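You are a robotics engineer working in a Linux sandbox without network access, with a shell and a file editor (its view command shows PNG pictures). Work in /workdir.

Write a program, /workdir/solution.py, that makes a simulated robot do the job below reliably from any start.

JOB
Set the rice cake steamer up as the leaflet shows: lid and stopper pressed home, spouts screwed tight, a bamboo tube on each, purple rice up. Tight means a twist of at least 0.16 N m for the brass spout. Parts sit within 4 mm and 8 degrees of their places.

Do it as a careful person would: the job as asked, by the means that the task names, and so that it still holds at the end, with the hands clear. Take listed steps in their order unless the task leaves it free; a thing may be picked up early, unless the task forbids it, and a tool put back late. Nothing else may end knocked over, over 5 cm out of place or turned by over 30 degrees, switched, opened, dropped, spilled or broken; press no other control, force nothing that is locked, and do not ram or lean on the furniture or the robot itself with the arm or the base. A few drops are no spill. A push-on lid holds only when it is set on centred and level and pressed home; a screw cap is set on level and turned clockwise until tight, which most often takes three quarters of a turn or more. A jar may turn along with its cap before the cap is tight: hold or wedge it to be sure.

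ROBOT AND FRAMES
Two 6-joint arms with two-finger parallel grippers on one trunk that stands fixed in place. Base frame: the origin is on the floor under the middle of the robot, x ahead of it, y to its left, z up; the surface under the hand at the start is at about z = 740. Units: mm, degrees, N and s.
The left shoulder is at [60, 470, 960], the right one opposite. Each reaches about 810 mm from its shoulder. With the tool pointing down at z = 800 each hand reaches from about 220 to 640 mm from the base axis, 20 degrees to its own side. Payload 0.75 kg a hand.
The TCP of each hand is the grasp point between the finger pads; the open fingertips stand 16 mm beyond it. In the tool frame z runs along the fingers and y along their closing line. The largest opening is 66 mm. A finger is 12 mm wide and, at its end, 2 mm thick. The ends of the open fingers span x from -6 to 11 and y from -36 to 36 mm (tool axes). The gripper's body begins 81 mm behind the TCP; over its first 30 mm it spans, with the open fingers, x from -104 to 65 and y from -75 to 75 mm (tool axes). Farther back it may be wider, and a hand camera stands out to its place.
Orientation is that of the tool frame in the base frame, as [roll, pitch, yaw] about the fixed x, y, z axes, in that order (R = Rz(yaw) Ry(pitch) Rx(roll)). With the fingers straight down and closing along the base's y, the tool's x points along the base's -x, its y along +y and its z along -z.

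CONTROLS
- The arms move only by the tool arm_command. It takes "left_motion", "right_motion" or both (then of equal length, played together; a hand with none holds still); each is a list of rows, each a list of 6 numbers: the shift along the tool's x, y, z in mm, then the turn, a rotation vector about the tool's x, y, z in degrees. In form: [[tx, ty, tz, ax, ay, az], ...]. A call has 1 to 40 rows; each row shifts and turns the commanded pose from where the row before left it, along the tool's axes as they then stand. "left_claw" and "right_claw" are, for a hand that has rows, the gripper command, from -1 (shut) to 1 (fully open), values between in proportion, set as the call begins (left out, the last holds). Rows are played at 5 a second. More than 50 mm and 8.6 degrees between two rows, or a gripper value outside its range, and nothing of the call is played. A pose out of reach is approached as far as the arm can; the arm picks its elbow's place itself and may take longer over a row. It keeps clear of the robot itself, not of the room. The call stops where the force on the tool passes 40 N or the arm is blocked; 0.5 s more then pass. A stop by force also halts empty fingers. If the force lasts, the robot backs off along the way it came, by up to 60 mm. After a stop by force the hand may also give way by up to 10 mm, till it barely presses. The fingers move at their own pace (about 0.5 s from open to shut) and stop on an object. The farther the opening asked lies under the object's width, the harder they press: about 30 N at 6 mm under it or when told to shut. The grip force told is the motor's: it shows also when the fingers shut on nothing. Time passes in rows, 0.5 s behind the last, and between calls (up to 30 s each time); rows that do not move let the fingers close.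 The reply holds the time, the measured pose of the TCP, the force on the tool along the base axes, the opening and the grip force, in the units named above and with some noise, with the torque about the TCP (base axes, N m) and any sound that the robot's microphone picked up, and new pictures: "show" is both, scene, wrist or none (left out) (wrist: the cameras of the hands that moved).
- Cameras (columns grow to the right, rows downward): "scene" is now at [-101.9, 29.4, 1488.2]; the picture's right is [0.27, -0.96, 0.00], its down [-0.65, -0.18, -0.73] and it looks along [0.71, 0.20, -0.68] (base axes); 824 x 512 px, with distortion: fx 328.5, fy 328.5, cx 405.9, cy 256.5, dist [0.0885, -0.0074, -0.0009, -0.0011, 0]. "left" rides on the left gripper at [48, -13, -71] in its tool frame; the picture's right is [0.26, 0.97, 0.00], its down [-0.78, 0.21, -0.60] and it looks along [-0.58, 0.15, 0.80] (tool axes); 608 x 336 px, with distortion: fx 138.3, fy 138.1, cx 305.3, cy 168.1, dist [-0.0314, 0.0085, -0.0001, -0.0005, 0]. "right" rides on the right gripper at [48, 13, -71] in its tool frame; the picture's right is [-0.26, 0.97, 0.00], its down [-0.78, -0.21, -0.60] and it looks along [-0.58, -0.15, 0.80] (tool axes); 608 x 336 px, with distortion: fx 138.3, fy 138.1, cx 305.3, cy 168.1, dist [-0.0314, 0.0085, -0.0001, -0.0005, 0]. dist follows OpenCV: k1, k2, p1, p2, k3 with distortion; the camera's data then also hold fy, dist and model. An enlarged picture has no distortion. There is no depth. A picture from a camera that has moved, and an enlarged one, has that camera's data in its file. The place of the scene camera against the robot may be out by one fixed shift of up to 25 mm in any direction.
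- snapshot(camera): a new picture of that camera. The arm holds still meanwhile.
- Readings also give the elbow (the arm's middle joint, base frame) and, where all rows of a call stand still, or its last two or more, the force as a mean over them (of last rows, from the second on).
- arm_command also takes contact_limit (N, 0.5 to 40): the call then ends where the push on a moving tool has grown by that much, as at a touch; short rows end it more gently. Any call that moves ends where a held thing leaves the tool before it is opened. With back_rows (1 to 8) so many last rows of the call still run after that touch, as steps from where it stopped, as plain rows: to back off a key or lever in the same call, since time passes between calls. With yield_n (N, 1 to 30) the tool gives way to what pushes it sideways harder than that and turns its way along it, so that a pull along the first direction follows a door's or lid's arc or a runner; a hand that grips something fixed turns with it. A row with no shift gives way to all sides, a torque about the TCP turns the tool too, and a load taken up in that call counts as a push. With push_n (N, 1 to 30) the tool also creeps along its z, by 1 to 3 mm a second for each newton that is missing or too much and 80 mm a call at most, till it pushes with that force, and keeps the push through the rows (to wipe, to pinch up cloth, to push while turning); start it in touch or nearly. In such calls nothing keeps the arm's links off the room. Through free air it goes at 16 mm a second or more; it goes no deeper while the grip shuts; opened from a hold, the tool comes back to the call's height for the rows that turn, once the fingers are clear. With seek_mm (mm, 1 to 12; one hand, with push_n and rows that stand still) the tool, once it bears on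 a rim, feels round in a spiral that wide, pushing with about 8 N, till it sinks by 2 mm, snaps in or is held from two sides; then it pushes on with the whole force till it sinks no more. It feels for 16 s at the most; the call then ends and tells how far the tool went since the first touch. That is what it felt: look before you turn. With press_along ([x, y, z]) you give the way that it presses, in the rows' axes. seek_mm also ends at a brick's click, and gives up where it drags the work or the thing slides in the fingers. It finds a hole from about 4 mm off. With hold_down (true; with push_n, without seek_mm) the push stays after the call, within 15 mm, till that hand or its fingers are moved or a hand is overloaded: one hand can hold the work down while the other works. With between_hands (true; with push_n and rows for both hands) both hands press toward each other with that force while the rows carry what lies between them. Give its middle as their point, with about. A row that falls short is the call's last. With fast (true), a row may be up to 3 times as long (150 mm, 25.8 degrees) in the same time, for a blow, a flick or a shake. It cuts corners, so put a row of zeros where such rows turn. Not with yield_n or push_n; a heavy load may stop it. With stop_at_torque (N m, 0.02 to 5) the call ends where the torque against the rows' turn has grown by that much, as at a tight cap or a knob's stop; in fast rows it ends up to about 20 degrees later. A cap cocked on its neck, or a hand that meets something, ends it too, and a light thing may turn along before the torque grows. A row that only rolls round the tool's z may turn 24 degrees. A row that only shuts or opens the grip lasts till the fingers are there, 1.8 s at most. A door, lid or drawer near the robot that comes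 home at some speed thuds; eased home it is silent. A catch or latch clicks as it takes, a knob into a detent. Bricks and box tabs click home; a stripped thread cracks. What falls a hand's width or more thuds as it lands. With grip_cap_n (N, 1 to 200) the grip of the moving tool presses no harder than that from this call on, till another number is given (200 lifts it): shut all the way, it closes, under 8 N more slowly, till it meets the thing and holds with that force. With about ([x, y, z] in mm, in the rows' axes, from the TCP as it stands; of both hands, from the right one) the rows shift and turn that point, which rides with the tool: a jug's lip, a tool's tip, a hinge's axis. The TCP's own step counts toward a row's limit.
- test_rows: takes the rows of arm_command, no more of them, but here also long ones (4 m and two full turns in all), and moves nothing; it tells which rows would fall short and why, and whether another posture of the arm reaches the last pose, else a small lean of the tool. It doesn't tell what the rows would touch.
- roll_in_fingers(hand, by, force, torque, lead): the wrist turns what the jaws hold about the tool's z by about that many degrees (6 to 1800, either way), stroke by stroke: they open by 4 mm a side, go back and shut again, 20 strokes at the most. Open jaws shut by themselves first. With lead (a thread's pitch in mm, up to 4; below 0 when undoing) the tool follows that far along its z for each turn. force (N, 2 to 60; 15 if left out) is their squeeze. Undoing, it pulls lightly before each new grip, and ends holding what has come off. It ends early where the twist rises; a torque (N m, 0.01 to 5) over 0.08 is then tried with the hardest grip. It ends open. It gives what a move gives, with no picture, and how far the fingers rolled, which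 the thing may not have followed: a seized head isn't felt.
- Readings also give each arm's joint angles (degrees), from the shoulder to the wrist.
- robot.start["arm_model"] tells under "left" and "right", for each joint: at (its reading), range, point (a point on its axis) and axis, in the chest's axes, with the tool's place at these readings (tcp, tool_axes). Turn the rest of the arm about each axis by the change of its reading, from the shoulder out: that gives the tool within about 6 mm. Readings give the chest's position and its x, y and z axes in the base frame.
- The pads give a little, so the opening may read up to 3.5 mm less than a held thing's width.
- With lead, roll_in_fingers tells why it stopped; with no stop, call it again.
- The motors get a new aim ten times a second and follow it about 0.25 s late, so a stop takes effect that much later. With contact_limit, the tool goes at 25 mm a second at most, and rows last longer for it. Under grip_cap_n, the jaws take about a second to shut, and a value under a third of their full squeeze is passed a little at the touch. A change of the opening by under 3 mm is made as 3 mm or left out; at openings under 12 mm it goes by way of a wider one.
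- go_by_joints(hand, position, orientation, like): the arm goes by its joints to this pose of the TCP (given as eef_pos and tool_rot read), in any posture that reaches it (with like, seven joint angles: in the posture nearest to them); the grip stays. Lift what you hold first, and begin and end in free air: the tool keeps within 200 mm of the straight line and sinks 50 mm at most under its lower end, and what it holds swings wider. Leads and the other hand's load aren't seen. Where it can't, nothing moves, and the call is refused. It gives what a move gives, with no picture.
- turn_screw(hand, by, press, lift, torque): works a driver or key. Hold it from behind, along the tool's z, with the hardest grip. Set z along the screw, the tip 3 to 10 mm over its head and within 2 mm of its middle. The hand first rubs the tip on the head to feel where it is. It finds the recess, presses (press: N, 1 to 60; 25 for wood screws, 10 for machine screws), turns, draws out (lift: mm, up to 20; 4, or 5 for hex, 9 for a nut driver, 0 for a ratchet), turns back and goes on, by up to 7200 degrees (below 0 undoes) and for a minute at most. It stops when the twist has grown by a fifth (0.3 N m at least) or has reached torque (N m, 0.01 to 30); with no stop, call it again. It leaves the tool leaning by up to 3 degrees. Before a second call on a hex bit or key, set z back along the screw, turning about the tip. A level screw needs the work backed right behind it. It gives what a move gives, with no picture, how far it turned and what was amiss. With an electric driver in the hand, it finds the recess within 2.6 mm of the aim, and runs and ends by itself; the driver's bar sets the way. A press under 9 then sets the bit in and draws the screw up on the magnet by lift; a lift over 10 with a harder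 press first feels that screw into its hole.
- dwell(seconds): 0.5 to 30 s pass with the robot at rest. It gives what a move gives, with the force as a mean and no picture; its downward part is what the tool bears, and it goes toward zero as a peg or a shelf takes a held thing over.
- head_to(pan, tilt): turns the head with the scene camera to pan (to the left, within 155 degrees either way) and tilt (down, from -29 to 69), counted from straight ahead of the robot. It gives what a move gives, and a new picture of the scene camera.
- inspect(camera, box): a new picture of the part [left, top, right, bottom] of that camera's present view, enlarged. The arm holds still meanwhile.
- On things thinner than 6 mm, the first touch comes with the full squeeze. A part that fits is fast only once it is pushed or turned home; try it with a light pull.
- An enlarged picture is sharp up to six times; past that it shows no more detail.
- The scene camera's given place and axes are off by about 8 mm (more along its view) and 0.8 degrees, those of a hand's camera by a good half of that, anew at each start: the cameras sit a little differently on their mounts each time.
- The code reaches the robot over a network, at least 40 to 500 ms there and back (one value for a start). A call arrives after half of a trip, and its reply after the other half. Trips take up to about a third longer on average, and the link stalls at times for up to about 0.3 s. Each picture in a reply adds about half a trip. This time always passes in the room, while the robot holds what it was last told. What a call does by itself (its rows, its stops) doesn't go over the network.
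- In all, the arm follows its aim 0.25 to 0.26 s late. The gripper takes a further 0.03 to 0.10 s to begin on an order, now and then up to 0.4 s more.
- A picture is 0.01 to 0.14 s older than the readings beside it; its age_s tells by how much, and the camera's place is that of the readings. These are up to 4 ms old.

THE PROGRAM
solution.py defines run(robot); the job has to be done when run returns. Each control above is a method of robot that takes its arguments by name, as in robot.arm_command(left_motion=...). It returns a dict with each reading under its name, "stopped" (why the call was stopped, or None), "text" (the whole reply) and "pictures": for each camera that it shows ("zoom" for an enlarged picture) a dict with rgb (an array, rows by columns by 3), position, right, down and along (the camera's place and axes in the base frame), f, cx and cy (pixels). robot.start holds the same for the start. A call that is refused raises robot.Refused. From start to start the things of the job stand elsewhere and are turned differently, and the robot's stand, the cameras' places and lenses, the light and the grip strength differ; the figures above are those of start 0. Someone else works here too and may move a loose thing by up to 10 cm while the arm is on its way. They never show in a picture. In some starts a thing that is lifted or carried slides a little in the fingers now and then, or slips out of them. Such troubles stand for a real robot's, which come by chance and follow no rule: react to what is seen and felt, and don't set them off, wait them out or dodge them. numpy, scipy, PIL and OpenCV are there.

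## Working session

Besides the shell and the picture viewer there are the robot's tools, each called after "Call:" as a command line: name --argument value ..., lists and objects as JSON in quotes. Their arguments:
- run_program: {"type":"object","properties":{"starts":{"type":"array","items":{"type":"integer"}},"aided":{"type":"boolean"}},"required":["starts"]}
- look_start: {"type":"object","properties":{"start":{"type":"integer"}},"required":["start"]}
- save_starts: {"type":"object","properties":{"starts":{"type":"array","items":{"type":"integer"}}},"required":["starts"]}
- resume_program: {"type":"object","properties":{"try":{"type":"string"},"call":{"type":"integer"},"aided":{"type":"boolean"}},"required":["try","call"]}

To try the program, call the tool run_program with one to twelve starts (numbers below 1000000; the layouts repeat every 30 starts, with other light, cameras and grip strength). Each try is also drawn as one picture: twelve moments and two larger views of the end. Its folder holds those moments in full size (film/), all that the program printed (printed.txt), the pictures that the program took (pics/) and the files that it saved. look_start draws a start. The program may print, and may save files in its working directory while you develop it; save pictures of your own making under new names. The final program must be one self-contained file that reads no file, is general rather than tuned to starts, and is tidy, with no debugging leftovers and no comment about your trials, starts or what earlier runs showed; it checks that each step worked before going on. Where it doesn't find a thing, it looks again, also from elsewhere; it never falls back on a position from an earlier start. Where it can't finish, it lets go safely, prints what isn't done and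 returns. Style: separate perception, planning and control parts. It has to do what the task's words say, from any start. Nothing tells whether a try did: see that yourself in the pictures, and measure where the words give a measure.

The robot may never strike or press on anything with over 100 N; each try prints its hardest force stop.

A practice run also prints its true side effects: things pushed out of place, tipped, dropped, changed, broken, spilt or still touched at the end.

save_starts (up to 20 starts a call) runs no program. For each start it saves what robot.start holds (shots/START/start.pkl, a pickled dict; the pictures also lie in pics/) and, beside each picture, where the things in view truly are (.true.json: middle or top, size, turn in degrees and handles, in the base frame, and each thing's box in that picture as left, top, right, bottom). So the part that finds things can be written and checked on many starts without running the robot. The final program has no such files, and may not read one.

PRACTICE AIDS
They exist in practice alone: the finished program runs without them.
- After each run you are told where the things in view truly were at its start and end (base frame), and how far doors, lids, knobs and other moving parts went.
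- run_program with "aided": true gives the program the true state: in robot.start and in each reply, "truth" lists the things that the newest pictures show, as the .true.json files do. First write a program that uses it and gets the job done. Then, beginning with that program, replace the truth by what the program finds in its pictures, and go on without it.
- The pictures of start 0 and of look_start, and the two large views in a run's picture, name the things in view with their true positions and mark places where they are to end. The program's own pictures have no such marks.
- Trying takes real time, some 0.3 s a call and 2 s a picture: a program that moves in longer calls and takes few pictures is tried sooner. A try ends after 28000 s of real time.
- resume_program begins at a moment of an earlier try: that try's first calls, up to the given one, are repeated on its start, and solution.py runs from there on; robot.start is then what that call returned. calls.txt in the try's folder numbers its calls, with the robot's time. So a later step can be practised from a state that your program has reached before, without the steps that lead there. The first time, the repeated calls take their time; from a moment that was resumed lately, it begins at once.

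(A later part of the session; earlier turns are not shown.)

```bash
cd /workdir && cat src/38_survey.py src/50_control.py
```

```text
def floor_grid(pitch, low=(150, -620), high=(800, 620)):
    return np.array(combinations(*[np.arange(a, b, pitch) for a, b in zip(low, high)])).T


def propose(view, kind, spots, rests, known=(), count=6):
    """Likely poses of a kind of thing in a view, the best first. Each of the ways of resting is tried
    at each of the spots, by colour and then by those edges that the known things do not explain."""
    spots = spots[view.at(np.ones(view.size[::-1]), spots + kind.height / 3 * UP) > 0]
    if len(spots) == 0:
        return []
    per_mm = view.focus[0] / np.median(norm(spots - view.eye))
    colours = colour_scores(view, kind, spots, rests, per_mm) if kind.paints else np.ones((len(rests), len(spots)))
    maps, found = view.edge_maps(max(0.5 * kind.pitch * per_mm, 1.0)) * uncovered(view, known), []
    cells = np.floor(spots[:, :2] / (40 + kind.radius)) @ [1000, 1]
    for rest, colour in zip(rests, colours):
        for cell in np.unique(cells[colour > 0.3]):
            chosen = np.flatnonzero((cells == cell) & (colour > 0.3))
            chosen = chosen[colour[chosen] > 0.7 * colour[chosen].max()]
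            anchor = shift(*spots[chosen].mean(0)) @ rest
            outline = Outline(view, kind, anchor, spacing=max(4, kind.size * per_mm / 8))
            if len(outline) >= 12:
                points = apply(rest, outline.points) + spots[chosen, None]
                support = view.edge_support(maps, view.project(points), outline.at(anchor)[1])
                scores = support * outline.share ** 0.5 * (0.5 + colour[chosen])
                found.append((scores.max(), shift(*spots[chosen[scores.argmax()]]) @ rest))
    poses, marks = [], on_axis(0, kind.height) + [0.3 * kind.radius * (len(kind.turns) > 1), 0, 0]
    for _, T in sorted(found, key=lambda entry: -entry[0]):
        if len(poses) < count and all(norm(apply(T, marks) - apply(other, marks)).max() > 12 for other in poses):
            poses.append(T)
    return poses


def uncovered(view, things):
    """A mask of the picture without some things' silhouettes."""
    mask = np.ones(view.size[::-1], np.uint8)
    for thing in things:
        points = apply(thing.pose, Outline(view, thing.kind, thing.pose).points)
        if len(points) > 2:
            cv2.fillConvexPoly(mask, cv2.convexHull(view.project(points).astype(np.int32)), 0)
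    return cv2.erode(mask, np.ones((7, 7)))


def colour_scores(view, kind, spots, rests, per_mm):
    """For each rest and spot, the share of the thing that would have its proper colour."""
    paint, reach = view.paint(kind.paints), 1 + int(min(2 * kind.size, 120) * per_mm)
    nearby = cv2.dilate(cv2.blur(view.paint(kind.paints[:1]), (5, 5)), np.ones((reach, reach)))
    scores, likely = np.zeros((len(rests), len(spots))), {}
    for rest, score in zip(rests, scores):
        level = round(apply(rest, on_axis(kind.height / 2))[0, 2])
        if level not in likely:
            likely[level] = view.at(nearby, spots + level * UP) > 0.4
        score[likely[level]] = view.at(paint, apply(rest, kind.probes) + spots[likely[level], None]).mean(1)
    return scores


def evidence(match):
    """How much speaks for a fit: its edges and, on a tube, the rice at the upper end."""
    kind, view = match.kinds[0], match.view
    rice = view.at(view.paint(["rice"]), apply(match.pose(0), on_axis(149)))[0] if kind is TUBE else 0.0
    return (match.scores[0] - 0.3) * match.outlines[0].share + 0.15 * rice


def grounded(match):
    """A fitted pose, moved along the line of sight to the height at which it was proposed."""
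    proposed, fitted = apply(np.array([match.poses[0], match.pose(0)]), on_axis(match.kinds[0].height / 2))[:, 0]
    sight = fitted - match.view.eye
    return shift(*sight * (proposed[2] - fitted[2]) / sight[2]) @ match.pose(0)


def rest_doubt(kind, T, sideways):
    """Doubt, along and about the base axes, of a thing that rests on a floor."""
    if kind is LID:
        return [sideways, sideways, 2, 2, 2, 3]
    if kind.lying is None:
        return [sideways, sideways, 0.5, 0.3, 0.3, 3]
    return [sideways, sideways, 1, 1.5, 1.5, 3] if abs(T[2, 2]) > 0.99 else [sideways, sideways, 2, 4, 4, 7]


class Surveyor:
    """Finds the things that are not known yet, or are no longer where they were."""
    CENSUS = {BLUE_TRAY: 1, GREEN_TRAY: 1, BOILER: 1, LID: 1, LEAFLET: 1, TUBE: 3, SPOUT: 3, CORK: 1}
    SURE_FIT = 0.55

    def __init__(self, world):
        self.world = world

    def missing(self, kind):
        return self.CENSUS[kind] - sum(thing.kind is kind and not thing.lost for thing in self.world.known)

    def survey(self):
        """Checks what is known against the scene camera, and searches its view for the rest."""
        tiles = [self.world.view("scene", np.array(combinations([250, 850], [y - 220, y + 220], [TABLE])).T)
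                 for y in (330, 0, -330)]
        for thing in self.world.things:
            if thing.parent is None:
                self.verify(max(tiles, key=lambda view: self.world.shown(view, thing)), thing)
        large = [kind for kind in (BLUE_TRAY, GREEN_TRAY, BOILER, LID, LEAFLET) if self.missing(kind)]
        whole = self.world.view("scene") if large else None
        for kind in large:
            self.find_large(whole, kind)
        self.find_small(tiles)

    def verify(self, view, thing):
        """Gives up a thing, or what stands loose on it, if it should show and does not."""
        thing.doubt([3, 3, 0, 0, 0, 2], shift(*thing.middle))
        group = self.world.group(thing)
        expected = [other for other in group if self.world.shown(view, other) > 0.4]
        found = self.world.register(view, group)
        if thing in expected and thing not in found:
            thing.lost = True
            return
        for other in expected:
            other.lost = other not in found and (other.kind is TUBE or not other.fitted)

    def find_large(self, whole, kind):
        """Finds a large thing roughly in the whole picture, then exactly in an enlarged one."""
        grid = floor_grid(kind.pitch)
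        spots, rests = np.c_[grid, np.full(len(grid), TABLE)], kind.rests()
        if kind is LID:
            over = [spots[norm(grid - boiler.middle[:2]) < 60] + 102 * UP for boiler in self.world.all(BOILER)]
            spots = np.vstack([self.world.floor(grid), *over])
        if kind is LEAFLET:
            spots = spots[spots[:, 0] > max([400] + [boiler.middle[0] for boiler in self.world.all(BOILER)])]
        rough = propose(whole, kind, spots, rests[:1] if kind in (BOILER, LID) else rests)
        for T in [T for T in rough if self.vacant(kind, T)][:3]:
            view = self.world.view("scene", corners(kind, T), 30)
            grid = floor_grid(kind.pitch / 2, T[:2, 3] - 12, T[:2, 3] + 13)
            former = [thing.pose for thing in self.world.known if thing.kind is kind]
            for thing in self.find([view], kind, np.c_[grid, np.full(len(grid), T[2, 3])], rests):
                if kind is BOILER:
                    self.turn_to_handles(view, thing, bearing(former[0][:3, 0]) if former else 0.0)
                return

    def turn_to_handles(self, view, boiler, former):
        """The boiler's heading is the one that puts its handles on the darkest pixels."""
        bars = np.vstack([np.linspace(rod.a, rod.b, 8) for rod in boiler_handles()])
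        headings = former + np.arange(-90.0, 90.0)
        points = apply(shift(*boiler.pose[:3, 3]) @ rz(headings), bars)
        tones = view.at(view.tones.mean(2), points)
        shown = ~boiler.hides(points.reshape(-1, 3), view.eye).reshape(tones.shape) & (tones > 0)
        darkness = ((np.median(tones) - tones) * shown).sum(1)
        boiler.put(shift(*boiler.pose[:3, 3]) @ rz(headings[darkness.argmax()]), rest_doubt(BOILER, boiler.pose, 20))
        self.world.register(view, self.world.group(boiler))

    def find_small(self, views, reach=2000.0):
        """Searches the floor, so far from the camera, for the tubes, spouts and stopper that are missing."""
        for kind in (TUBE, SPOUT, CORK):
            spots = self.world.floor(floor_grid(kind.pitch))
            for perch in self.perches(kind):
                spots = np.vstack([spots[norm(spots - perch) > 25], perch])
            for rests in ([] if kind is SPOUT else [kind.rests()[:2]]) + [kind.rests()]:
                if self.missing(kind) and views:
                    self.find(views, kind, spots[norm(spots - views[0].eye) < reach], rests)

    def perches(self, kind):
        """Where on the shut lid a kind of thing may sit."""
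        points = {CORK: [[0, 0, LID.height - CORK_PLUG + 2]], SPOUT: np.c_[STUDS, [LID_TOP + 4] * 3],
                  TUBE: np.c_[STUDS, [LID_TOP + NUT_TOP] * 3]}[kind]
        return [point for lid in self.world.all(LID) if lid.fitted for point in apply(lid.pose, points)]

    def hiding_places(self):
        """Points worth a look from elsewhere: first those behind tall things, then all over the table."""
        spots = [thing.middle[:2] + unit(thing.middle - self.world.head.pose[:3, 3])[:2] * (thing.kind.radius + 90)
                 for thing in self.world.all(TUBE) + self.world.all(BOILER) if not thing.fitted]
        return self.world.floor(np.vstack([*spots, floor_grid(220, (380, -440), (700, 450))]))

    def find(self, views, kind, spots, rests):
        """Adds the things of a kind that fit surely; those that fit clearly go first, as they may hide others."""
        found = []
        for least in (World.CLEAR_FIT, self.SURE_FIT) if kind.lying else (World.GOOD_FIT,):
            known, missing = self.world.all(TUBE, SPOUT, CORK), self.missing(kind)
            trials = [self.trial(view, kind, T) for view in views if missing
                      for T in propose(view, kind, spots, rests, known, 4 + 3 * missing) if self.vacant(kind, T)]
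            for match in sorted(trials, key=evidence, reverse=True):
                if self.missing(kind) and match.scores[0] > least and evidence(match) > 0.08 \
                        and self.vacant(kind, grounded(match)) \
                        and colour_fits(match.view, kind, match.pose(0), self.world.blockers()):
                    found.append(self.world.add(kind, match.poses[0], rest_doubt(kind, match.poses[0], 50)))
                    self.world.belief.update(*self.world.relation(match.view, found[-1:]), match.information, match.pull)
        return found

    def trial(self, view, kind, T):
        middle = apply(T, on_axis(kind.height / 2))[0]
        A = adjoint(inv(T) @ shift(*middle))
        farther = A[:, :3] @ (middle - view.eye) * 0.02
        spread = A @ np.diag(np.square(rest_doubt(kind, T, 0.7 * kind.pitch))) @ A.T + np.outer(farther, farther)
        return Match(view, [kind], [T], spread + outline_noise(view, kind, T), [self.world.blockers()])

    def vacant(self, kind, T):
        """Whether a thing could be at a pose without passing through the known ones."""
        core = apply(T, on_axis(*np.linspace(0.45, 0.9, 5) * kind.height))
        solids = [thing for thing in self.world.things if thing.kind not in FLAT]
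        return kind in FLAT or all(thing.distance(core).min() > 6 for thing in solids)

# ========================================================================= control

def claw_for(gap):
    return float(np.clip(2 * gap / FULL_GAP - 1, -1, 1))


class Arm:
    """Drives one soft arm. The aim is set ahead of the wanted posture by the joints' sag and friction."""
    FRICTION = np.array([0.2, 1.07, 0.52, 0.25, 0.3, 0.33])     # degrees of lag in either direction
    SAG = np.array([0, -0.19, -0.08, 0, 0, 0])                  # degrees per N m of the arm's weight
    STIFFNESS = np.array([4.0, 4.9, 7.5, 3.0, 3.2, 0.28])       # N m per degree
    WRIST = [3, 4]

    def __init__(self, robot, world, side):
        self.robot, self.world, self.side, self.hand = robot, world, side, world.hands[side]
        self.aim, self.aim_known = self.hand.posture.q + self.sag(self.hand.posture.q), False
        self.lag = np.array([-self.FRICTION, self.FRICTION])     # learnt lag when going back and forth

    def sag(self, q):
        return self.SAG * gravity_torques(self.side, q)

    def reading(self, name):
        return np.array(self.world.reply[f"{self.side}_{name}"])

    @property
    def lead(self):
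        """How far the aim has to leave its resting place before a joint follows."""
        return (self.lag[1] - self.lag[0]) / 2

    def point(self, local):
        return apply(self.hand.pose, [local])[0]

    def resting_aim(self, q):
        return q + self.sag(q) + self.lag.mean(0)

    def as_read(self, joints):
        return joints - self.hand.posture.deviation(joints)

    def anchor(self):
        """Sets the aim anew where it is not known exactly. The hand has to be in free air."""
        self.aim, self.aim_known = self.resting_aim(self.hand.posture.q), True
        T, q = tool_pose(self.side, self.aim), self.aim * np.where(np.isin(range(6), (0, 3, 5)), -SIDES[self.side], 1)
        self.world.note(self.robot.go_by_joints(
            hand=self.side, position=T[:3, 3].tolist(), like=np.insert(q, 2, 0).tolist(),
            orientation=Rotation.from_matrix(T[:3, :3]).as_euler("xyz", degrees=True).tolist()))

    def play(self, aims, gap=None, **options):
        """Plays aims (joint angles), five a second; gives the reason if the robot stopped early."""
        rows, ends = [], []
        for aim in aims:
            last = ends[-1] if ends else self.aim
            step = to_step(inv(tool_pose(self.side, last)) @ tool_pose(self.side, aim))
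            count = 1 + int(max(norm(step[:3]) / 46, norm(step[3:]) / 8, np.abs(aim - last).max() / 8))
            for end in np.linspace(last, aim, count + 1)[1:]:
                rows.append(to_step(inv(tool_pose(self.side, last)) @ tool_pose(self.side, end)).tolist())
                ends.append(last := end)
        if gap is not None:
            options[self.side + "_claw"] = claw_for(gap)
        size = int(np.ceil(len(rows) / np.ceil(len(rows) / 40)))
        for first in range(0, len(rows), size):
            reply = self.robot.arm_command(**{self.side + "_motion": rows[first:first + size]}, **options)
            self.world.note(reply)
            if reply["stopped"]:
                self.aim, self.aim_known = self.resting_aim(self.hand.posture.q), False
                return reply["stopped"]
            self.aim = ends[first:first + size][-1]
        return None

    def follow(self, path, speed=150.0, gap=None, learn=True):
        """Runs along true joint postures at about that speed, and comes to rest without pressing."""
        start = self.hand.posture.q
        path = self.timed(np.array([start] + [self.as_read(joints) for joints in path]), speed)
        ways = np.clip(np.diff(path, axis=0) * (len(path) - 1) / (0.12 * self.lead), -1, 1)
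        aims = [self.resting_aim(q) + way * self.lead for q, way in zip(path[1:], ways)]
        stopped = self.play(aims + [aims[-1], self.resting_aim(path[-1])], gap)
        if stopped:
            raise Setback(f"the {self.side} arm was stopped: {stopped}")
        if learn and self.aim_known:
            moved = (np.abs(ways[-1]) == 1) & (np.abs(path[-1] - start) > 0.15 * self.lead)
            short = np.clip(0.6 * (path[-1] - self.hand.posture.q), -0.3, 0.3)
            self.lag[(ways[-1] > 0).astype(int), range(6)] += moved * short
            self.lag[1] = np.maximum(self.lag[1], self.lag[0] + 0.4 * self.FRICTION)

    def timed(self, path, speed):
        """Resamples a path at five postures a second, easing in and out."""
        tools = tool_pose(self.side, path)
        lengths = np.max([norm(np.diff(tools[:, :3, 3], axis=0)), 4.5 * np.abs(np.diff(path, axis=0)).max(1)], 0)
        along = np.r_[0, np.cumsum(lengths + 1e-6)]
        count = int(along[-1] / (speed / 5))
        count += 1 + min(3, count + int(along[-1] > 4))
        paces = np.minimum(np.minimum(np.arange(count) + 1, count - np.arange(count)), 3)
        stations = np.r_[0, np.cumsum(paces)] / paces.sum() * along[-1]
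        return np.array([np.interp(stations, along, column) for column in path.T]).T

    def straight_path(self, T):
        step = to_step(inv(self.hand.pose) @ T)
        path = self.hand.joints_for(between(self.hand.pose, T, 2 + int(max(norm(step[:3]) / 5, norm(step[3:]) / 2))))
        if joint_room(path).min() < min(joint_room(self.hand.joints) - 1, -8) or path[:, 2].min() < 15 \
                or np.abs(np.diff(path, axis=0, prepend=[self.hand.joints])).max() > 30:
            raise Setback(f"out of the {self.side} arm's reach")
        return path

    def line(self, T, speed=60.0, gap=None, learn=True):
        self.follow(self.straight_path(T), speed, gap, learn)

    def settle(self, T, tolerance=1.5):
        """Goes to a nearby pose in free air and corrects until it is reached."""
        for _ in range(4):
            step = to_step(inv(self.hand.pose) @ T)
            if norm(step[:3]) < tolerance and norm(step[3:]) < tolerance:
                break
            self.line(T, 40)

    def bend(self, joints, free, point, wanted, axes=(0, 1)):
        """Changes only some joints, so that a point of the tool frame gets to a place along some base axes."""
        steps, axes = np.eye(6)[free], list(axes)
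        for _ in range(2):
            places = apply(self.hand.pose_at(np.vstack([joints, joints + steps])), [point])[:, 0, axes]
            J = (places[1:] - places[0]).T
            joints = joints + np.linalg.solve(J.T @ J + 0.3 * np.eye(len(free)), J.T @ (wanted[axes] - places[0])) @ steps
        return joints

    def trim(self, point, wanted, tolerance=0.4):
        """Brings a point of the tool frame over a place by the wrist, whose joints hardly stick."""
        for _ in range(5):
            if norm((wanted - self.point(point))[:2]) < tolerance:
                break
            step = self.bend(self.hand.joints, self.WRIST, point, wanted) - self.hand.joints
            self.play([self.aim + np.clip(0.85 * step, -1, 1)])

    def dip(self, point, wanted, tolerance=1.0):
        """Lowers or raises a point of the tool frame to a place, step by step, or until it meets something.
        The elbow, whose play would lead it aside, keeps its aim."""
        start, unloaded, shoulder_only = self.point(point)[2], self.reading("force")[2], np.eye(6)[1]
        way, asked = np.sign(wanted[2] - start), 0.0
        for _ in range(12):
            height = self.point(point)[2]
            behind, resistance = asked - way * (height - start), way * (unloaded - self.reading("force")[2])
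            if way * (wanted[2] - height) < tolerance or behind > 14 or (behind > 3 and resistance > 5):
                break
            rise = min(abs(wanted[2] - height), 6.0)
            station = np.r_[wanted[:2], height + way * rise]
            step = self.bend(self.hand.joints, [1, *self.WRIST], point, station, (0, 1, 2)) - self.hand.joints
            taut = self.aim - way * self.lead * shoulder_only * (asked == 0)
            self.play([taut + step / 2, taut + step, taut + step])
            asked += rise
        if asked:
            self.play([self.aim + (self.resting_aim(self.hand.posture.q) - self.aim) * shoulder_only])

    def swivel(self, point, rolls, offsets=0.0, **options):
        """Rolls the tool about a point of its frame, and moves that point sideways, by the wrist alone."""
        start, stations = self.hand.joints, self.point(point) + np.zeros((len(rolls), 3)) + offsets
        path = np.array([self.bend(start + roll * np.eye(6)[5], self.WRIST, point, station)
                         for roll, station in zip(rolls, stations)]) - start
        leads = self.lead * np.clip(np.diff(path, axis=0, prepend=0) / 0.03, -1, 1) * np.isin(range(6), self.WRIST)
        return self.play([*(self.aim + path + leads), self.aim + path[-1], self.aim + path[-1]], **options)

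    def roll_to(self, point, angle):
        """Rolls the last joint to an angle, about a point of the tool frame."""
        by = angle - self.hand.posture.q[5]
        self.swivel(point, np.linspace(0, by, 2 + int(abs(by) / 7.5))[1:])

    def stir(self, point, radius):
        """Moves a point of the tool frame round a level spiral and back to its middle."""
        phase = np.linspace(0, 1, 33)[1:]
        radii = radius * np.minimum(phase / 0.6, np.minimum(1, (1 - phase) / 0.1))
        self.swivel(point, 0 * phase, radii[:, None] * rz(1080 * phase)[:, :3, 0])

    def press(self, force):
        """Pushes straight down with a force on what the hand bears on; gives the reason if the robot stopped."""
        frames = joint_frames(self.side, self.hand.joints)
        twists = joint_torques(frames, frames[-1][:3, 3], -force * UP) / self.STIFFNESS
        aim = self.resting_aim(self.hand.posture.q) + twists + np.clip(2 * twists, -self.lead, self.lead)
        return self.play([*np.linspace(self.aim, aim, 4)[1:], aim, aim, aim])

    def relax(self):
        self.play(np.linspace(self.aim, self.resting_aim(self.hand.posture.q), 3)[1:])

    def grip(self, gap):
        self.play([self.aim] * 3, gap)
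        return self.hand.gap
```

```bash
cd /workdir && cat src/40_planning.py
```

```text
# ======================================================================== planning

PLATFORM = Block((-400, -640, 0), (190, 640, 835))      # what the arms are mounted on
HALF_WIDTH = 610.0              # the arms stay this near the robot's middle, away from any wall
PALM_MARGIN, FINGER_MARGIN, LOAD_MARGIN = 8.0, 1.0, 2.0
TRAVEL_MARGIN = 12.0            # on top of those, away from a path's ends
MOST_LEAN = 25.0                # of a tube or the lid on its way
JOINT_STEPS = np.array([1.5, 1.5, 2, 4, 4, 6])      # small enough to check a path by and to follow
HOVER, LIFT = 50.0, 40.0        # how far the hand stands back from a grasp, and how high a thing is lifted
OVER = 22.0                     # how high a carried thing arrives over the mouth of its place
STAND_OFF = 6.0                 # how high the fingertips arrive over what they are to press
PAD_MIDDLE = 3.0                # along the tool's x
UPRIGHT_REACH = 572.0           # from the shoulder, for a hand that points straight down over the lid
ALL_ROUND = np.arange(0, 360, 10)


def tool_down(heading=0.0, tilt=0.0, roll=0.0):
    """Fingers leaning from straight down toward a heading; at roll 0 the camera is underneath."""
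    return rz(heading) @ ry(180 - tilt) @ rz(roll)


class Grip:
    """A way to hold a round thing: the height on its axis, its width there, the fingers' angle to the axis
    (0: from its top), the hand's roll, and how far beyond the tool point the axis crosses the pads."""

    def __init__(self, height, width, pitch=0.0, roll=0.0, depth=0.0, spare=14.0, cost=0.0):
        self.height, self.width, self.opening, self.cost = height, width, width + spare, cost
        self.pivot = np.array([PAD_MIDDLE, 0.0, depth])
        self.tool = shift(z=height) @ tool_down(0, pitch, roll) @ shift(*-self.pivot)

    def grasps(self, thing):
        """Tool poses in the thing's frame, all round its axis."""
        return rz(bearing(-thing.pose[2, :3]) * (not thing.upright) + ALL_ROUND) @ self.tool


NUT_GRIP = Grip(10, 30, depth=11, spare=11)
GRIPS = {
    LID: [Grip(22 + pitch / 20, 27.4, pitch, depth=8, cost=pitch / 12) for pitch in (0, 15, 30, 45, 55)],
    CORK: [Grip(22, 28, pitch, roll, 8, cost=pitch / 15 + roll / 180)
           for pitch in (0, 15, 30, 45, 60, 75, 90) for roll in (0, 180)],
    SPOUT: [Grip(25, 21.2, pitch, roll, depth, spare, pitch / 100 + (depth - 7) / 3 + (14 - spare) / 4)
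            for depth, spare in ((7, 14), (10, 14), (10, 9)) for pitch in (20, 35, 50, 65, 80, 95, 110)
            for roll in (0, 180)],
    TUBE: [Grip(height, width, pitch, roll, spare=16, cost=abs(pitch - 55) / 30 + (height > 117))
           for height, width in ((100, 36.6), (134, 33)) for pitch in (55, 40, 70, 85, 25, 100) for roll in (0, 180)]}

# Grips that free an awkwardly lying spout, to lay it down elsewhere: by the nut, end to end, or by the nozzle.
FREEING_GRIPS = [Grip(6, 30, pitch, roll, depth, 10, abs(pitch - 102) / 30 + (depth - 9) / 2)
                 for depth in (9, 11.5) for pitch in (102, 85, 120, 135, 68) for roll in (0, 180)] \
    + [Grip(20, 40, pitch, roll, depth, 11, 2 + (depth - 9) / 2 + (pitch - 90) / 10)
       for depth in (9, 12) for pitch in (90, 97) for roll in (90, -90)] \
    + [Grip(25, 21.2, pitch, roll, 9, 10, 1) for pitch in (102, 85, 120) for roll in (0, 180)]

# Where the fingertips stand before they press a thing home: over the lid beside its neck, over the stopper's top.
PRESSES = {kind: [Grip(top + STAND_OFF + pitch / 10, width, pitch, 0, 16, 6, pitch / 10) for pitch in (0, 15, 30, 45, 55)]
           for kind, top, width in ((LID, LID_TOP, 32), (CORK, CORK.height, 0))}


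class Place:
    """Poses at which a thing may end, on a base or on the table, and how deep it enters on the way there."""

    def __init__(self, base, poses, entry=0.0):
        self.base, self.poses, self.entry = base, poses, entry

    @property
    def targets(self):
        return self.poses if self.base is None else self.base.pose @ self.poses

    def only(self, index):
        return Place(self.base, self.poses[index:index + 1], self.entry)

    def offset(self, thing):
        """Where a thing's foot is, from the place, along the base axes."""
        return thing.pose[:3, 3] - self.targets[0, :3, 3]


class Plan:
    """How a hand takes a thing, and to which of a place's poses. With an infinite cost it counts as false."""

    def __init__(self, cost=np.inf, hand=None, thing=None, grip=None, grasp=None, place=None, target=0):
        self.cost, self.hand, self.thing, self.grip, self.grasp = cost, hand, thing, grip, grasp
        self.place, self.target = place, target

    def __bool__(self):
        return bool(np.isfinite(self.cost))

    def __lt__(self, other):
        return self.cost < other.cost


class Planner:
    def __init__(self, world):
        self.world, self.random = world, np.random.default_rng(0)
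        self.variety = 0.0      # chance added to the costs, so that a step that failed is tried another way
        self.slack = 0.0        # how much of its margins a hand may give up to get at a thing

    def distance(self, hand, centres, radii, ignore=()):
        """Least distance between a set of balls and the surroundings, for each of many sets."""
        gaps = np.minimum(np.minimum(centres[..., 2] - TABLE, HALF_WIDTH - np.abs(centres[..., 1])), 60.0 + radii)
        for thing in self.world.things:
            if not any(link is hand.held or link in ignore for link in thing.chain):
                near = norm(centres - thing.middle) < thing.kind.size + radii + 70
                if near.any():
                    gaps[near] = np.minimum(gaps[near], thing.distance(centres[near]))
        other = self.world.hands[opposite(hand.side)]
        low, high = centres.reshape(-1, 3).min(0), centres.reshape(-1, 3).max(0)
        for centre, radius in zip(*other.balls(other.joints, other.gap)):
            if norm(centre - np.clip(centre, low, high)) < radius + 130:
                gaps = np.minimum(gaps, norm(centres - centre) - radius - 15)
        return (gaps - radii).min(-1)

    def clearance(self, hand, joints, gap, load=None, ignore=()):
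        """Room beyond the margins for an arm in many postures; load is a kind and its pose in the tool."""
        room = self.distance(hand, *hand.balls(joints), ignore) - PALM_MARGIN
        palm, palm_radii = hand.balls(joints, limbs=False)
        column = np.maximum(norm(palm[..., :2] - shoulder(hand.side)[:2]) - 75, palm[..., 2] - 1020)
        room = np.minimum(room, (np.minimum(column, PLATFORM.distance(palm)) - palm_radii).min(-1) - PALM_MARGIN)
        tools, parts = hand.pose_at(joints), [(np.eye(4), finger_balls(gap), FINGER_MARGIN)]
        for T, balls, margin in parts + ([] if load is None else [(load[1], load[0].balls(), LOAD_MARGIN)]):
            room = np.minimum(room, self.distance(hand, apply(tools @ T, balls[:, :3]), balls[:, 3], ignore) - margin)
        return room

    def cost(self, hand, tools, gap, ignore=(), margin=0.0):
        """Cost of each of many short sequences of tool poses; infinite where one cannot be done."""
        joints = hand.joints_for(tools)
        room = joint_room(joints).min(1) - min(margin, 0)
        reachable = (room > 0) & (np.abs(np.diff(joints, axis=1)).max((1, 2), initial=0) < 35)
        costs = np.full(len(tools), np.inf)
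        if reachable.any():
            joints, room = joints[reachable], room[reachable]
            free = self.clearance(hand, joints, gap, ignore=ignore).min(1) - margin
            costs[reachable] = np.where(free > 0, 0, np.inf) + 3 * np.exp(-np.maximum(free, 0) / 4) \
                + 2 * np.exp(-room / 8) + np.abs(joints[:, 0, [3, 5]]).sum(1) / 200
        return costs

    def picking_costs(self, hand, tools, gap, ignore=()):
        ways = [tools @ shift(z=-HOVER), tools @ shift(z=-HOVER / 2), tools,
                shift(z=LIFT / 2) @ tools, shift(z=LIFT) @ tools]
        return self.cost(hand, np.stack(ways, 1), gap, ignore, -self.slack)

    def placing_costs(self, hand, tools, gap, entry, ignore=(), margin=0.0):
        ways = [shift(z=entry + OVER) @ tools, shift(z=entry / 2 + OVER / 2) @ tools, tools,
                tools @ shift(z=-HOVER / 2), tools @ shift(z=-HOVER)]
        return self.cost(hand, np.stack(ways, 1), gap, ignore, margin)

    def plan(self, hand, thing, place=None, grips=None, ignore=()):
        """The cheapest grasp with which a thing can be taken and then put at a place."""
        best = Plan()
        for grip in grips or GRIPS[thing.kind]:
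            if grip.cost >= best.cost:
                continue
            grasps = grip.grasps(thing)
            costs = self.picking_costs(hand, thing.pose @ grasps, grip.opening, ignore)
            costs += grip.cost + self.variety * (self.random.random(len(costs)) + self.random.random())
            grasps, costs = grasps[costs < best.cost], costs[None, costs < best.cost]
            if place is not None and len(grasps):
                tools = (place.targets[:, None] @ grasps).reshape(-1, 4, 4)
                _, first, index = np.unique(tools.round(2).reshape(-1, 16), True, True, axis=0)
                moved = [thing.chain[-1] if thing.fitted else thing, *ignore]
                placing = self.placing_costs(hand, tools[first], grip.opening, place.entry, moved)
                costs = costs + placing[index].reshape(len(place.poses), -1)
            if len(grasps):
                target, grasp = np.unravel_index(costs.argmin(), costs.shape)
                best = min(best, Plan(costs.min(), hand, thing, grip, grasps[grasp], place, target))
        return best

    def next_move(self, hand, things, place, grips=None):
        """The next move toward having one of some things at a place; with smaller margins only if it must be."""
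        for slack in (0.0, 1.5, 3.0, 4.5):
            self.slack = slack
            plan = self.first_move(hand, things, place, grips)
            if plan:
                break
        self.slack = 0.0
        return plan

    def first_move(self, hand, things, place, grips):
        """A plan that takes one of some things to a place, or else one that clears the way for that."""
        tubes = [tube for tube in self.world.all(TUBE) if not tube.fitted and tube not in things]
        for count in range(len(tubes) + 1):
            options = []
            for aside in itertools.combinations(tubes, count):
                plan = min(self.plan(hand, thing, place, grips, aside) for thing in things) \
                    or min(self.lay_better(hand, thing, place, aside) for thing in things)
                options += [(plan, aside)] if plan else []
            for plan, aside in sorted(options, key=lambda option: option[0].cost + 5 * (option[0].place is not place)):
                move = min(self.clear_away(tube, plan, aside) for tube in aside) if aside else plan
                if move:
                    return move
        return Plan()

    def lay_better(self, hand, thing, place, ignore):
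        """A plan that moves a thing to where it can be taken to its place from."""
        grips = FREEING_GRIPS if thing.kind is SPOUT and not thing.upright else None
        if thing.kind is LID or not self.plan(hand, thing, None, grips, ignore):
            return Plan()
        targets = self.aside(hand, thing, thing.pose, ignore=ignore)
        if not thing.upright:
            facing = bearing(targets[:, :3, 2]) - bearing(shoulder(hand.side) - targets[:, :3, 3])
            targets = targets[np.abs(wrap(facing)) < 125]
        return self.move_so_that(hand, thing, targets, grips, ignore, lambda: self.plan(hand, thing, place, None, ignore))

    def clear_away(self, tube, plan, aside):
        """A plan that moves a tube out of the way of another plan."""
        avoid = [spout.middle for spout in self.world.all(SPOUT) if spout.parent is None]
        avoid += list(apply(plan.thing.pose @ plan.grasp, on_axis(-90, -180)))
        others = [other for other in aside if other is not tube]
        targets = self.aside(plan.hand, tube, tube.pose, avoid)
        return self.move_so_that(plan.hand, tube, targets, None, (),
                                 lambda: self.plan(plan.hand, plan.thing, plan.place, [plan.grip], others))

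    def move_so_that(self, hand, thing, targets, grips, ignore, sequel):
        """A plan that moves a thing to one of some targets, after which the sequel has a plan too."""
        for _ in range(8):
            plan = self.plan(hand, thing, Place(None, targets), grips, ignore) if len(targets) else Plan()
            if not plan:
                break
            target, was = targets[plan.target], (thing.T, thing.parent)
            thing.T, thing.parent = target, None
            possible = sequel()
            thing.T, thing.parent = was
            same = norm(apply(targets, on_axis(thing.kind.height / 2))[:, 0] - apply(target, on_axis(thing.kind.height / 2))) < 5
            if possible:
                plan.place = Place(None, targets[same] if thing.upright else target[None])
                return plan
            targets = targets[~same]
        return Plan()

    def aside(self, hand, thing, rest, avoid=(), ignore=()):
        """Poses at free spots in which a thing rests as it does at another pose."""
        middle = apply(rest, on_axis(thing.kind.height / 2))[0]
        standing = abs(rest[2, 2]) > 0.9 or thing.kind.lying is None
        level = thing.kind.height / 2 if standing else thing.kind.lying[1]
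        spots = self.free_spots(hand, thing, thing.kind.radius if standing else thing.kind.size, avoid, ignore)
        return (shift(*spots.T)[:, None] @ rz(ALL_ROUND[::2]) @ shift(*(level * UP - middle)) @ rest).reshape(-1, 4, 4)

    def viewpoint(self, hand, point):
        """A tool pose, well clear of everything, from which the hand's camera sees a point; or None."""
        headings, tilts, aside = combinations(np.arange(0, 360, 20), [0, 20, 40], [20, 90, 160])
        tools = shift(*point) @ tool_down(headings, tilts) @ shift(x=aside, z=-230.0)
        costs = self.cost(hand, tools[:, None], FULL_GAP, margin=35) + np.abs(aside - 90) / 100 + tilts / 50
        costs += self.variety * self.random.random(len(costs))
        around = point + apply(rz(np.arange(0, 360, 45)), [[20, 0, 10]])[:, 0]
        for i in np.flatnonzero(np.isfinite(costs)):
            eye = (tools[i] @ hand.camera.T)[:3, 3]
            costs[i] += 5 * np.any([thing.hides(around, eye) for thing in self.world.all(TUBE, BOILER)], 0).mean()
        return tools[costs.argmin()] if np.isfinite(costs.min()) else None

    def inside_table(self, spots):
        """How far some places lie inside the part of the table that the trays and the boiler prove to be there."""
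        known = [apply(tray.pose, np.array(combinations([-120, 120], [-135, 135], [0])).T)
                 for tray in self.world.all(*FLAT)]
        known += [boiler.middle + 75 * rz(ALL_ROUND)[:, :3, 0] for boiler in self.world.all(BOILER)]
        sides = ConvexHull(np.vstack(known)[:, :2]).equations
        return -(spots[:, :2] @ sides[:, :2].T + sides[:, 2]).max(1)

    def free_spots(self, hand, thing, radius, avoid, ignore, count=8):
        """Level places with room all round where a thing can be put aside, if it can be, far from some points."""
        spots = self.world.floor(floor_grid(15))
        spots = spots[(self.inside_table(spots) > 25) & (spots[:, 2] < TABLE + 10)]
        costs = np.abs(norm(spots[:, :2] - shoulder(hand.side)[:2]) - 430) / 100
        for other in self.world.things:
            if other is not thing and other not in ignore:
                room = other.distance(spots + 40 * UP if other.kind is BOILER else spots + 10 * UP) - radius
                if other.kind in FLAT:
                    room = np.min([piece.distance(apply(inv(other.pose), spots + 8 * UP))
                                   for piece in other.kind.pieces if type(piece) is not Block], 0) - radius + 15
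                costs += np.where(room > 22, 0, np.inf) + 3 * np.exp(-room / 40) * (other.kind not in FLAT)
        for point in avoid:
            costs += 8 * np.exp(-(norm(spots[:, :2] - point[:2]) / 100) ** 2)
        chosen = []
        for i in np.argsort(costs)[:np.isfinite(costs).sum()]:
            if len(chosen) < count and all(norm(spots[i] - s) > 35 for s in chosen):
                chosen.append(spots[i])
        return np.reshape(chosen, (-1, 3))

    def boiler_move(self, studs):
        """The shortest free slide of the boiler that brings the studs into the left arm's reach, and its cost."""
        boiler, moves = self.world.one(BOILER), floor_grid(6, (-150, -150), (151, 151))
        far = norm(studs[:, None, :2] + moves - shoulder("left")[:2]).max(0)
        ends = np.c_[boiler.middle[:2] + moves, np.full(len(moves), TABLE + 8)]
        costs = norm(moves) / 40 + np.maximum(far - UPRIGHT_REACH + 10, 0) / 3 \
            + np.maximum(norm((ends - shoulder("right"))[:, :2]) - 670, 0) / 20 \
            + np.maximum(60 - self.inside_table(ends), 0) / 2
        start = ends[norm(moves).argmin()]
        for other in self.world.things:
            if boiler not in other.chain and other.kind is not LID:
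                needed = min(BOILER.radius + (10 if other.kind in FLAT else 50), other.distance(start[None])[0] - 1)
                for share in (0.5, 1.0):
                    costs[other.distance(start + share * (ends - start)) < needed] = np.inf
        return moves[costs.argmin()], costs.min()

    def route(self, hand, goal, gap):
        """A free path in joint space from where the arm is to a goal. Near its ends it may be as tight as they are."""
        ends = np.array([hand.joints, goal])
        load = None if hand.held is None else (hand.held.kind, inv(hand.pose) @ hand.held.pose)
        tools, rooms = hand.pose_at(ends), np.maximum(self.clearance(hand, ends, gap, load), -10)

        def level(joints):
            if load is None or load[0] in (SPOUT, CORK):
                return np.ones(joints.shape[:-1], bool)
            return lean(hand.pose_at(joints) @ load[1]) < lean(tools @ load[1]).max() + MOST_LEAN

        def free(joints, widening):
            poses = hand.pose_at(joints)[:, None]
            away = norm(poses[..., :3, 3] - tools[:, :3, 3]) + 100 * norm(poses[..., :3, 0] - tools[:, :3, 0])
            needed = np.minimum(TRAVEL_MARGIN, (rooms - 2 + widening * away).min(1))
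            return level(joints) & (self.clearance(hand, joints, gap, load) >= needed)

        for widening in (0.15, 0.07, 0.03):
            stops = self.stops(hand, ends)
            stops = np.vstack([ends, stops[free(stops, widening)]])
            path = shortest_path(stops, level((stops[:, None] + stops) / 2), lambda leg: free(leg, widening).all())
            if path is not None:
                return path
        raise Setback(f"no free path for the {hand.side} arm")

    def stops(self, hand, ends, count=500):
        """Postures by way of which a path may lead: drawn back from its ends, or higher up between them."""
        tools, (backs, rises) = hand.pose_at(ends), combinations([0, 40, 90, 150], [0, 50, 110, 200])
        drawn = (shift(z=rises[1:]) @ tools[:, None] @ shift(z=-backs[1:])).reshape(-1, 4, 4)
        shares = self.random.random(count)
        spread = rz(self.random.uniform(0, 360, count)) @ tools[np.round(shares).astype(int)]
        spread[:, :3, 3] = np.outer(1 - shares, tools[0, :3, 3]) + np.outer(shares, tools[1, :3, 3]) \
            + self.random.normal(90 * UP, 70, (count, 3))
        shares, swings = combinations(np.linspace(0, 1, 5), [7, 15, 25, 35])
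        swung = ends[0] + np.outer(shares, ends[1] - ends[0]) - np.outer(swings, np.eye(6)[1])
        joints = np.vstack([swung, hand.joints_for(np.vstack([drawn, spread]))])
        return joints[joint_room(joints) > 0][:180]


def shortest_path(stops, linked, free):
    """The shortest path from the first posture to the second by way of the others, in small steps; or None.
    A leg is checked only once a shortest path uses it."""
    lengths, legs = np.where(linked, norm((stops[:, None] - stops) / JOINT_STEPS) + 5, np.inf), {}
    for _ in range(500):
        following, at, path = dijkstra(lengths, indices=1, return_predecessors=True)[1], 0, [stops[:1]]
        if following[0] < 0:
            break
        for _ in stops:
            leg = at, following[at]
            if leg not in legs:
                steps = 1 + int(np.abs((stops[leg[1]] - stops[at]) / JOINT_STEPS).max())
                legs[leg] = np.linspace(*stops[list(leg)], steps + 1)[1:]
                if not free(legs[leg]):
                    lengths[leg] = lengths[leg[::-1]] = np.inf
                    break
            path.append(legs[leg])
            at = leg[1]
            if at == 1:
                return np.vstack(path)
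    return None
```

```bash
cd /workdir && cat src/55_skills.py
```

```text
class Worker:
    """One arm's skills: going somewhere, taking a thing, and putting it in its place."""
    EMPTY = 10.0                # shut fingers that are nearer together than this hold nothing
    STROKE = 160.0              # the last joint rolls between minus and plus this angle when it screws
    # Twist (N m; the job asks for 0.16) and the push (N) that keeps the boiler from turning along, try by try.
    FINAL_STROKES = ((0.22, 8), (0.2, 11), (0.2, 5), (0.18, 8))

    def __init__(self, robot, world, planner, side):
        self.world, self.planner, self.side = world, planner, side
        self.arm, self.hand = Arm(robot, world, side), world.hands[side]
        self.grip, self.origin = None, None     # the last grip, and the pose at which its thing was taken
        self.sure_hold = False                  # whether the held thing was last seen as it was gripped

    def route(self, T, gap=None):
        if not self.arm.aim_known:
            self.arm.anchor()
        return self.planner.route(self.hand, self.hand.joints_for(T), max(gap or 0.0, self.hand.gap))

    def travel(self, T, gap=None):
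        self.arm.follow(self.route(T, gap), gap=gap)

    def approach(self, goal, thing, gap=None):
        """Travels to a goal near a thing, and makes sure on the way that the thing is still there."""
        path = self.route(goal(), gap)
        far = np.flatnonzero(norm(self.hand.pose_at(path)[:, :3, 3] - goal()[:3, 3]) > 90)
        if thing is not None and len(far) > 1:
            self.arm.follow(path[:far[-1] + 1], gap=gap)
            self.sight(thing, 30)
            path = self.route(goal(), gap)
        self.arm.follow(path, gap=gap)

    def park(self):
        """Goes out of the way and out of the scene camera's view. A held thing keeps its lean."""
        spot = shift(290, 450 * SIDES[self.side], 1060)
        if self.hand.held is None:
            T = spot @ tool_down()
        else:
            attitude = shift(*-self.hand.pose[:3, 3]) @ self.hand.pose
            xs, headings = combinations([0, 60, 120, 180], ALL_ROUND)
            tools = spot @ shift(xs, -60 * SIDES[self.side]) @ rz(headings) @ attitude
            costs = self.planner.cost(self.hand, tools[:, None], self.hand.gap) + xs / 100
            T = tools[costs.argmin()] if np.isfinite(costs.min()) else self.hand.pose
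        if norm(to_step(inv(self.hand.pose) @ T)) > 30:
            self.travel(T)

    def withdraw(self):
        """Gets clear after a setback. What is still held stays in the fingers."""
        self.arm.relax()
        if self.hand.held is not None and self.hand.gap < self.EMPTY:
            self.let_go().lost = True
        if self.hand.held is None and self.grip is not None and self.hand.gap < self.grip.opening - 3:
            self.arm.grip(self.grip.opening)
        if self.hand.held is not None or self.planner.clearance(self.hand, self.hand.joints, self.hand.gap) < 15:
            self.draw_back()
        self.park()

    def draw_back(self):
        """Draws the empty hand back along its fingers, or lifts what it holds, as far as the arm reaches."""
        away = self.hand.pose @ shift(z=-HOVER) if self.hand.held is None else shift(z=LIFT) @ self.hand.pose
        tools = between(self.hand.pose, away, 8)
        for T in tools[joint_room(self.hand.joints_for(tools)) > -5][-1:]:
            self.arm.line(T, learn=False)

    def calibrate(self, things):
        """Learns how the arm and its camera truly stand from its own fingers and from views of some things."""
        for roll in (50, 50, -150, -50):
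            if self.world.look(self.side, [self.hand.fingers], 10, least=0.8):
                break
            self.travel(self.hand.pose @ rz(roll))
        else:
            raise Setback(f"the {self.side} camera does not show its fingers")
        for thing in things:
            self.peer(thing.middle, 400)

    def peer(self, point, margin=130.0):
        """Takes the hand's camera to where it sees a point well; gives the views that it got."""
        T = self.planner.viewpoint(self.hand, point)
        if T is None:
            return []
        self.travel(T)
        view = self.world.view(self.side, point[None], margin)
        self.world.register(view, self.world.all(BOILER, LID, SPOUT, CORK, TUBE, *FLAT))
        return [view]

    def sight(self, thing, margin=20.0):
        """Looks at a thing with the hand's camera, or else the head's. It is given up if it fits in neither."""
        tried = False
        for name in (self.side, "scene"):
            if self.world.shown(self.world.expected_view(name), thing) > 0.25:
                tried = True
                if thing in self.world.look(name, [thing], margin, self.world.all(BOILER, LID, SPOUT, CORK, TUBE)):
                    return
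        if tried:
            (thing.chain[-1] if thing.fitted else thing).lost = True
            raise Setback(f"the {thing.kind.name} is not where it was")

    def in_hand(self):
        """The held thing's pose in the tool frame."""
        return inv(self.hand.pose) @ self.hand.held.pose

    def over(self, place, height):
        """The tool pose that has the held thing at some height over its place."""
        return shift(z=height) @ place.targets[0] @ inv(self.in_hand())

    def reach(self, thing, grip, grasp):
        """Brings the open fingers round a thing."""
        self.grip = grip
        self.approach(lambda: thing.pose @ grasp @ shift(z=-HOVER), thing, grip.opening)
        for back in (HOVER, HOVER / 2):
            self.arm.settle(thing.pose @ grasp @ shift(z=-back), 3.0)
            self.sight(thing)
        self.arm.line(thing.pose @ grasp)
        self.arm.settle(thing.pose @ grasp)

    def squeeze(self, thing):
        gap = self.arm.grip(0)
        if abs(gap + 1 - self.grip.width) > 3.5:
            thing.doubt([4, 4, 1, 2, 2, 5], shift(*thing.middle))
            raise Setback(f"the fingers closed to {gap:.0f} mm on the {thing.kind.name}")

    def take(self, plan):
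        """Grips a thing. If it is fitted to another, that one is held by it."""
        thing = plan.thing
        self.reach(thing, plan.grip, plan.grasp)
        self.squeeze(thing)
        self.hand.held, self.origin = thing.chain[-1] if thing.fitted else thing, thing.pose
        self.hand.held.attach(self.hand.tool)
        self.hand.held.doubt([1, 4, 1, 4, 2, 4], self.hand.pose)
        for height, sigma in ((self.grip.height, 0.3), (self.grip.height + 20, 0.5)):
            across = apply(inv(self.grip.tool), on_axis(height))[0, 1]
            self.world.expect(thing, height, 1, across, sigma, self.hand.tool)

    def lift(self):
        self.draw_back()
        self.check_hold()

    def check_hold(self):
        """Sees how the thing sits in the fingers now; it may have slid."""
        if not self.see_hold():
            raise Setback(f"the {self.hand.held.kind.name} is not as it was in the fingers")

    def see_hold(self):
        thing, seen = self.hand.held, False
        for camera, slide, least in ((self.side, 2, 0.55), (self.side, 7, World.GOOD_FIT), ("scene", 2, World.GOOD_FIT)):
            if self.hand.gap > self.EMPTY and not seen:
                thing.doubt([slide, 0.2, slide, 0.5, 2 * slide, 0.5], self.hand.pose)
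                seen = bool(self.world.look(camera, [thing], 5 * slide, least=least))
        self.sure_hold = seen and self.hand.gap > self.grip.width - 6
        return self.sure_hold

    def placing_costs(self, place):
        tools = place.targets @ inv(self.in_hand())
        return self.planner.placing_costs(self.hand, tools, self.grip.opening, place.entry, margin=-3)

    def carry(self, place):
        """Carries the held thing to over a place; gives the one of its poses that was chosen."""
        costs, goals = self.placing_costs(place), self.hand.joints_for(place.targets @ inv(self.in_hand()))
        if not np.isfinite(costs.min()):
            raise Setback(f"the {self.hand.held.kind.name} cannot be placed as it is held")
        place = place.only((costs + norm(goals - self.hand.joints) / 150).argmin())
        self.approach(lambda: self.over(place, place.entry + OVER), place.base)
        return place

    def lower(self, place, height):
        self.arm.dip(self.in_hand()[:3, 3], place.targets[0, :3, 3] + height * UP)

    def set_down(self, place):
        """Carries the held thing to a level place and lets it go there, once it rests."""
        place = self.carry(place)
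        seen = self.see_hold()
        if self.hand.gap < self.EMPTY:
            raise Setback(f"the {self.hand.held.kind.name} has left the fingers")
        if place.base is not None:
            self.sight(place.base)
        self.arm.line(self.over(place, 7 if seen else OVER), learn=False)
        self.lower(place, -1)
        thing = self.release(place)
        self.back_off()
        self.sight(thing)

    def put_aside(self):
        """Puts down what is held, in the way it rested before."""
        if self.hand.held is not None:
            targets = self.planner.aside(self.hand, self.hand.held, self.origin)
            self.set_down(Place(None, targets if len(targets) else self.origin[None]))

    def align(self, place):
        """Brings the held thing just over the mouth of its place, by sight."""
        thing, steamer = self.hand.held, self.world.group(place.base.chain[-1])
        self.check_hold()
        self.sight(place.base)
        self.arm.line(self.over(place, place.entry + 6), learn=False)
        thing.doubt([1, 0.1, 1, 0.2, 2, 0.2], self.hand.pose)
        self.world.look(self.side, [thing], 30, steamer)
        self.world.look("scene", [place.base, thing], 15, steamer)
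        self.arm.settle(self.over(place, place.entry + 5), 3.0)
        self.arm.trim(self.in_hand()[:3, 3], place.targets[0, :3, 3])

    def insert(self, place, height, slack):
        """Carries the held thing to a place and lowers it into that, to some height over it. If it sticks
        on the rim it feels round, unless it is a tube, which that would tilt in the fingers."""
        place, thing = self.carry(place), self.hand.held
        for _ in range(3):
            self.align(place)
            self.lower(place, max(height, place.entry - 5))
            for radius in (0,) if thing.kind is TUBE else (0, 3, 5):
                if radius:
                    self.arm.press(3)
                    self.arm.stir(self.in_hand()[:3, 3], radius)
                    self.arm.relax()
                if radius or place.offset(thing)[2] < place.entry - 3:
                    self.arm.dip(self.in_hand()[:3, 3], thing.pose[:3, 3] + (height - place.offset(thing)[2]) * UP)
                if place.offset(thing)[2] <= height + slack:
                    return self.release(place, height)
            self.arm.line(shift(z=place.entry + OVER - place.offset(thing)[2]) @ self.hand.pose, learn=False)
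        raise Setback(f"the {thing.kind.name} does not go in")

    def press_home(self, thing):
        """Presses on a thing with the fingertips, harder and harder, until it snaps; tells whether it is in reach."""
        plan = self.planner.plan(self.hand, thing, None, PRESSES[thing.kind])
        if not plan:
            return False
        self.reach(thing, plan.grip, plan.grasp)
        spot = apply(thing.pose, on_axis(plan.grip.height))[0]
        self.arm.trim(plan.grip.pivot, spot, 1.0)
        self.arm.dip(plan.grip.pivot, spot - (STAND_OFF + 6) * UP)
        for force in (12, 18, 23, 28, 32, 36, 42):
            if self.world.heard("snap") or self.arm.press(force):
                break
        self.arm.relax()
        self.back_off()
        return True

    def drag(self, move):
        """Slides the held boiler over the table, bearing a part of its weight."""
        boiler, start = self.hand.held, self.hand.pose
        try:
            self.arm.line(shift(*move, 6) @ start, 40, learn=False)
            self.arm.line(shift(*move, -1) @ start, 20, learn=False)
        finally:
            self.let_go()
            boiler.put(shift(*boiler.middle[:2], TABLE) @ rz(bearing(boiler.pose[:3, 0])), [5, 5, 0.5, 0.3, 0.3, 6])

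    def let_go(self, base=None):
        """In the belief, the held thing no longer rides with the hand."""
        thing, self.hand.held = self.hand.held, None
        thing.attach(base)
        return thing

    def release(self, place, height=0.0):
        """Opens the fingers; the thing drops to some height over its place and rights itself."""
        thing = self.let_go(place.base)
        drop = max(place.offset(thing)[2] - height, 0.0)
        thing.T = shift(z=-drop) @ thing.T
        thing.doubt(np.array([1.5, 1.5, 2, 3, 3, 3]) * (1 + drop / 8), shift(*thing.pose[:3, 3]))
        self.arm.grip(self.grip.opening)
        return thing

    def back_off(self):
        if self.hand.gap < self.grip.opening - 3:
            self.arm.grip(self.grip.opening)
        self.draw_back()

    def screw(self, spout, socket):
        """Turns a spout that sits between the open fingers clockwise, stroke by stroke, until it bears
        on its seat. It counts as tight only if a slow stroke with a fresh grip then meets the full twist."""
        bears, finals = False, list(self.FINAL_STROKES)
        for _ in range(14):
            if not bears:
                bears = self.stroke(spout, socket, np.linspace(-self.STROKE, self.STROKE, 44), 0.09, 4)[0]
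                continue
            if not finals:
                break
            bears, clear = self.stroke(spout, socket, np.arange(0, 36, 3) - self.STROKE, *finals.pop(0))
            if bears and self.height_on_stud(spout, socket) > 3:
                self.stroke(spout, socket, np.linspace(self.STROKE, -self.STROKE, 44), 0.5, 0)
                bears = False
            elif bears and clear:
                self.world.seat(spout, socket)
                self.back_off()
                return
        raise Setback("the spout does not get tight")

    def height_on_stud(self, spout, socket):
        self.sight(spout, 45)
        offset = socket.offset(spout)
        if norm(offset[:2]) > 4 or offset[2] > 9:
            raise Setback("the spout is not on its stud")
        return offset[2]

    def grip_nut(self, spout):
        """Shuts the fingers on the nut of a spout that stands between them; lower, if they meet its nozzle."""
        for lower in (0.0, 3.0):
            nut = apply(spout.pose, on_axis(NUT_GRIP.height + 0.4 - lower))[0]
            for _ in range(4):
                self.arm.trim(NUT_GRIP.pivot, nut, 0.7)
                if abs(self.arm.point(NUT_GRIP.pivot) - nut)[2] < 1.4:
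                    break
                self.arm.dip(NUT_GRIP.pivot, nut)
            if self.arm.grip(0) > NUT_GRIP.width - 5:
                break
            self.arm.grip(NUT_GRIP.opening)
        self.squeeze(spout)

    def stroke(self, spout, socket, angles, torque, push):
        """Grips a spout by its nut and rolls the last joint through some angles while pressing down. Tells whether
        the twist reached a torque, and whether the fingertips were clear of the lid, where they would add to it."""
        self.arm.roll_to(NUT_GRIP.pivot, angles[0])
        self.height_on_stud(spout, socket)
        self.grip_nut(spout)
        self.arm.press(push)
        stopped = self.arm.swivel(NUT_GRIP.pivot, angles[1:] - angles[0], stop_at_torque=torque)
        tips = apply(inv(socket.base.pose) @ self.hand.pose, finger_edges(self.hand.gap)[:, 0])
        self.arm.relax()
        self.arm.grip(NUT_GRIP.opening)
        if stopped:
            self.arm.anchor()
        spout.doubt([0.3, 0.3, 1.5, 1, 1, 0], shift(*spout.middle))
        spout.chain[-1].doubt([1.5, 1.5, 0, 0, 0, 1], shift(*spout.middle))
        return "torque" in (stopped or ""), tips[:, 2].min() > LID_TOP + 2
```

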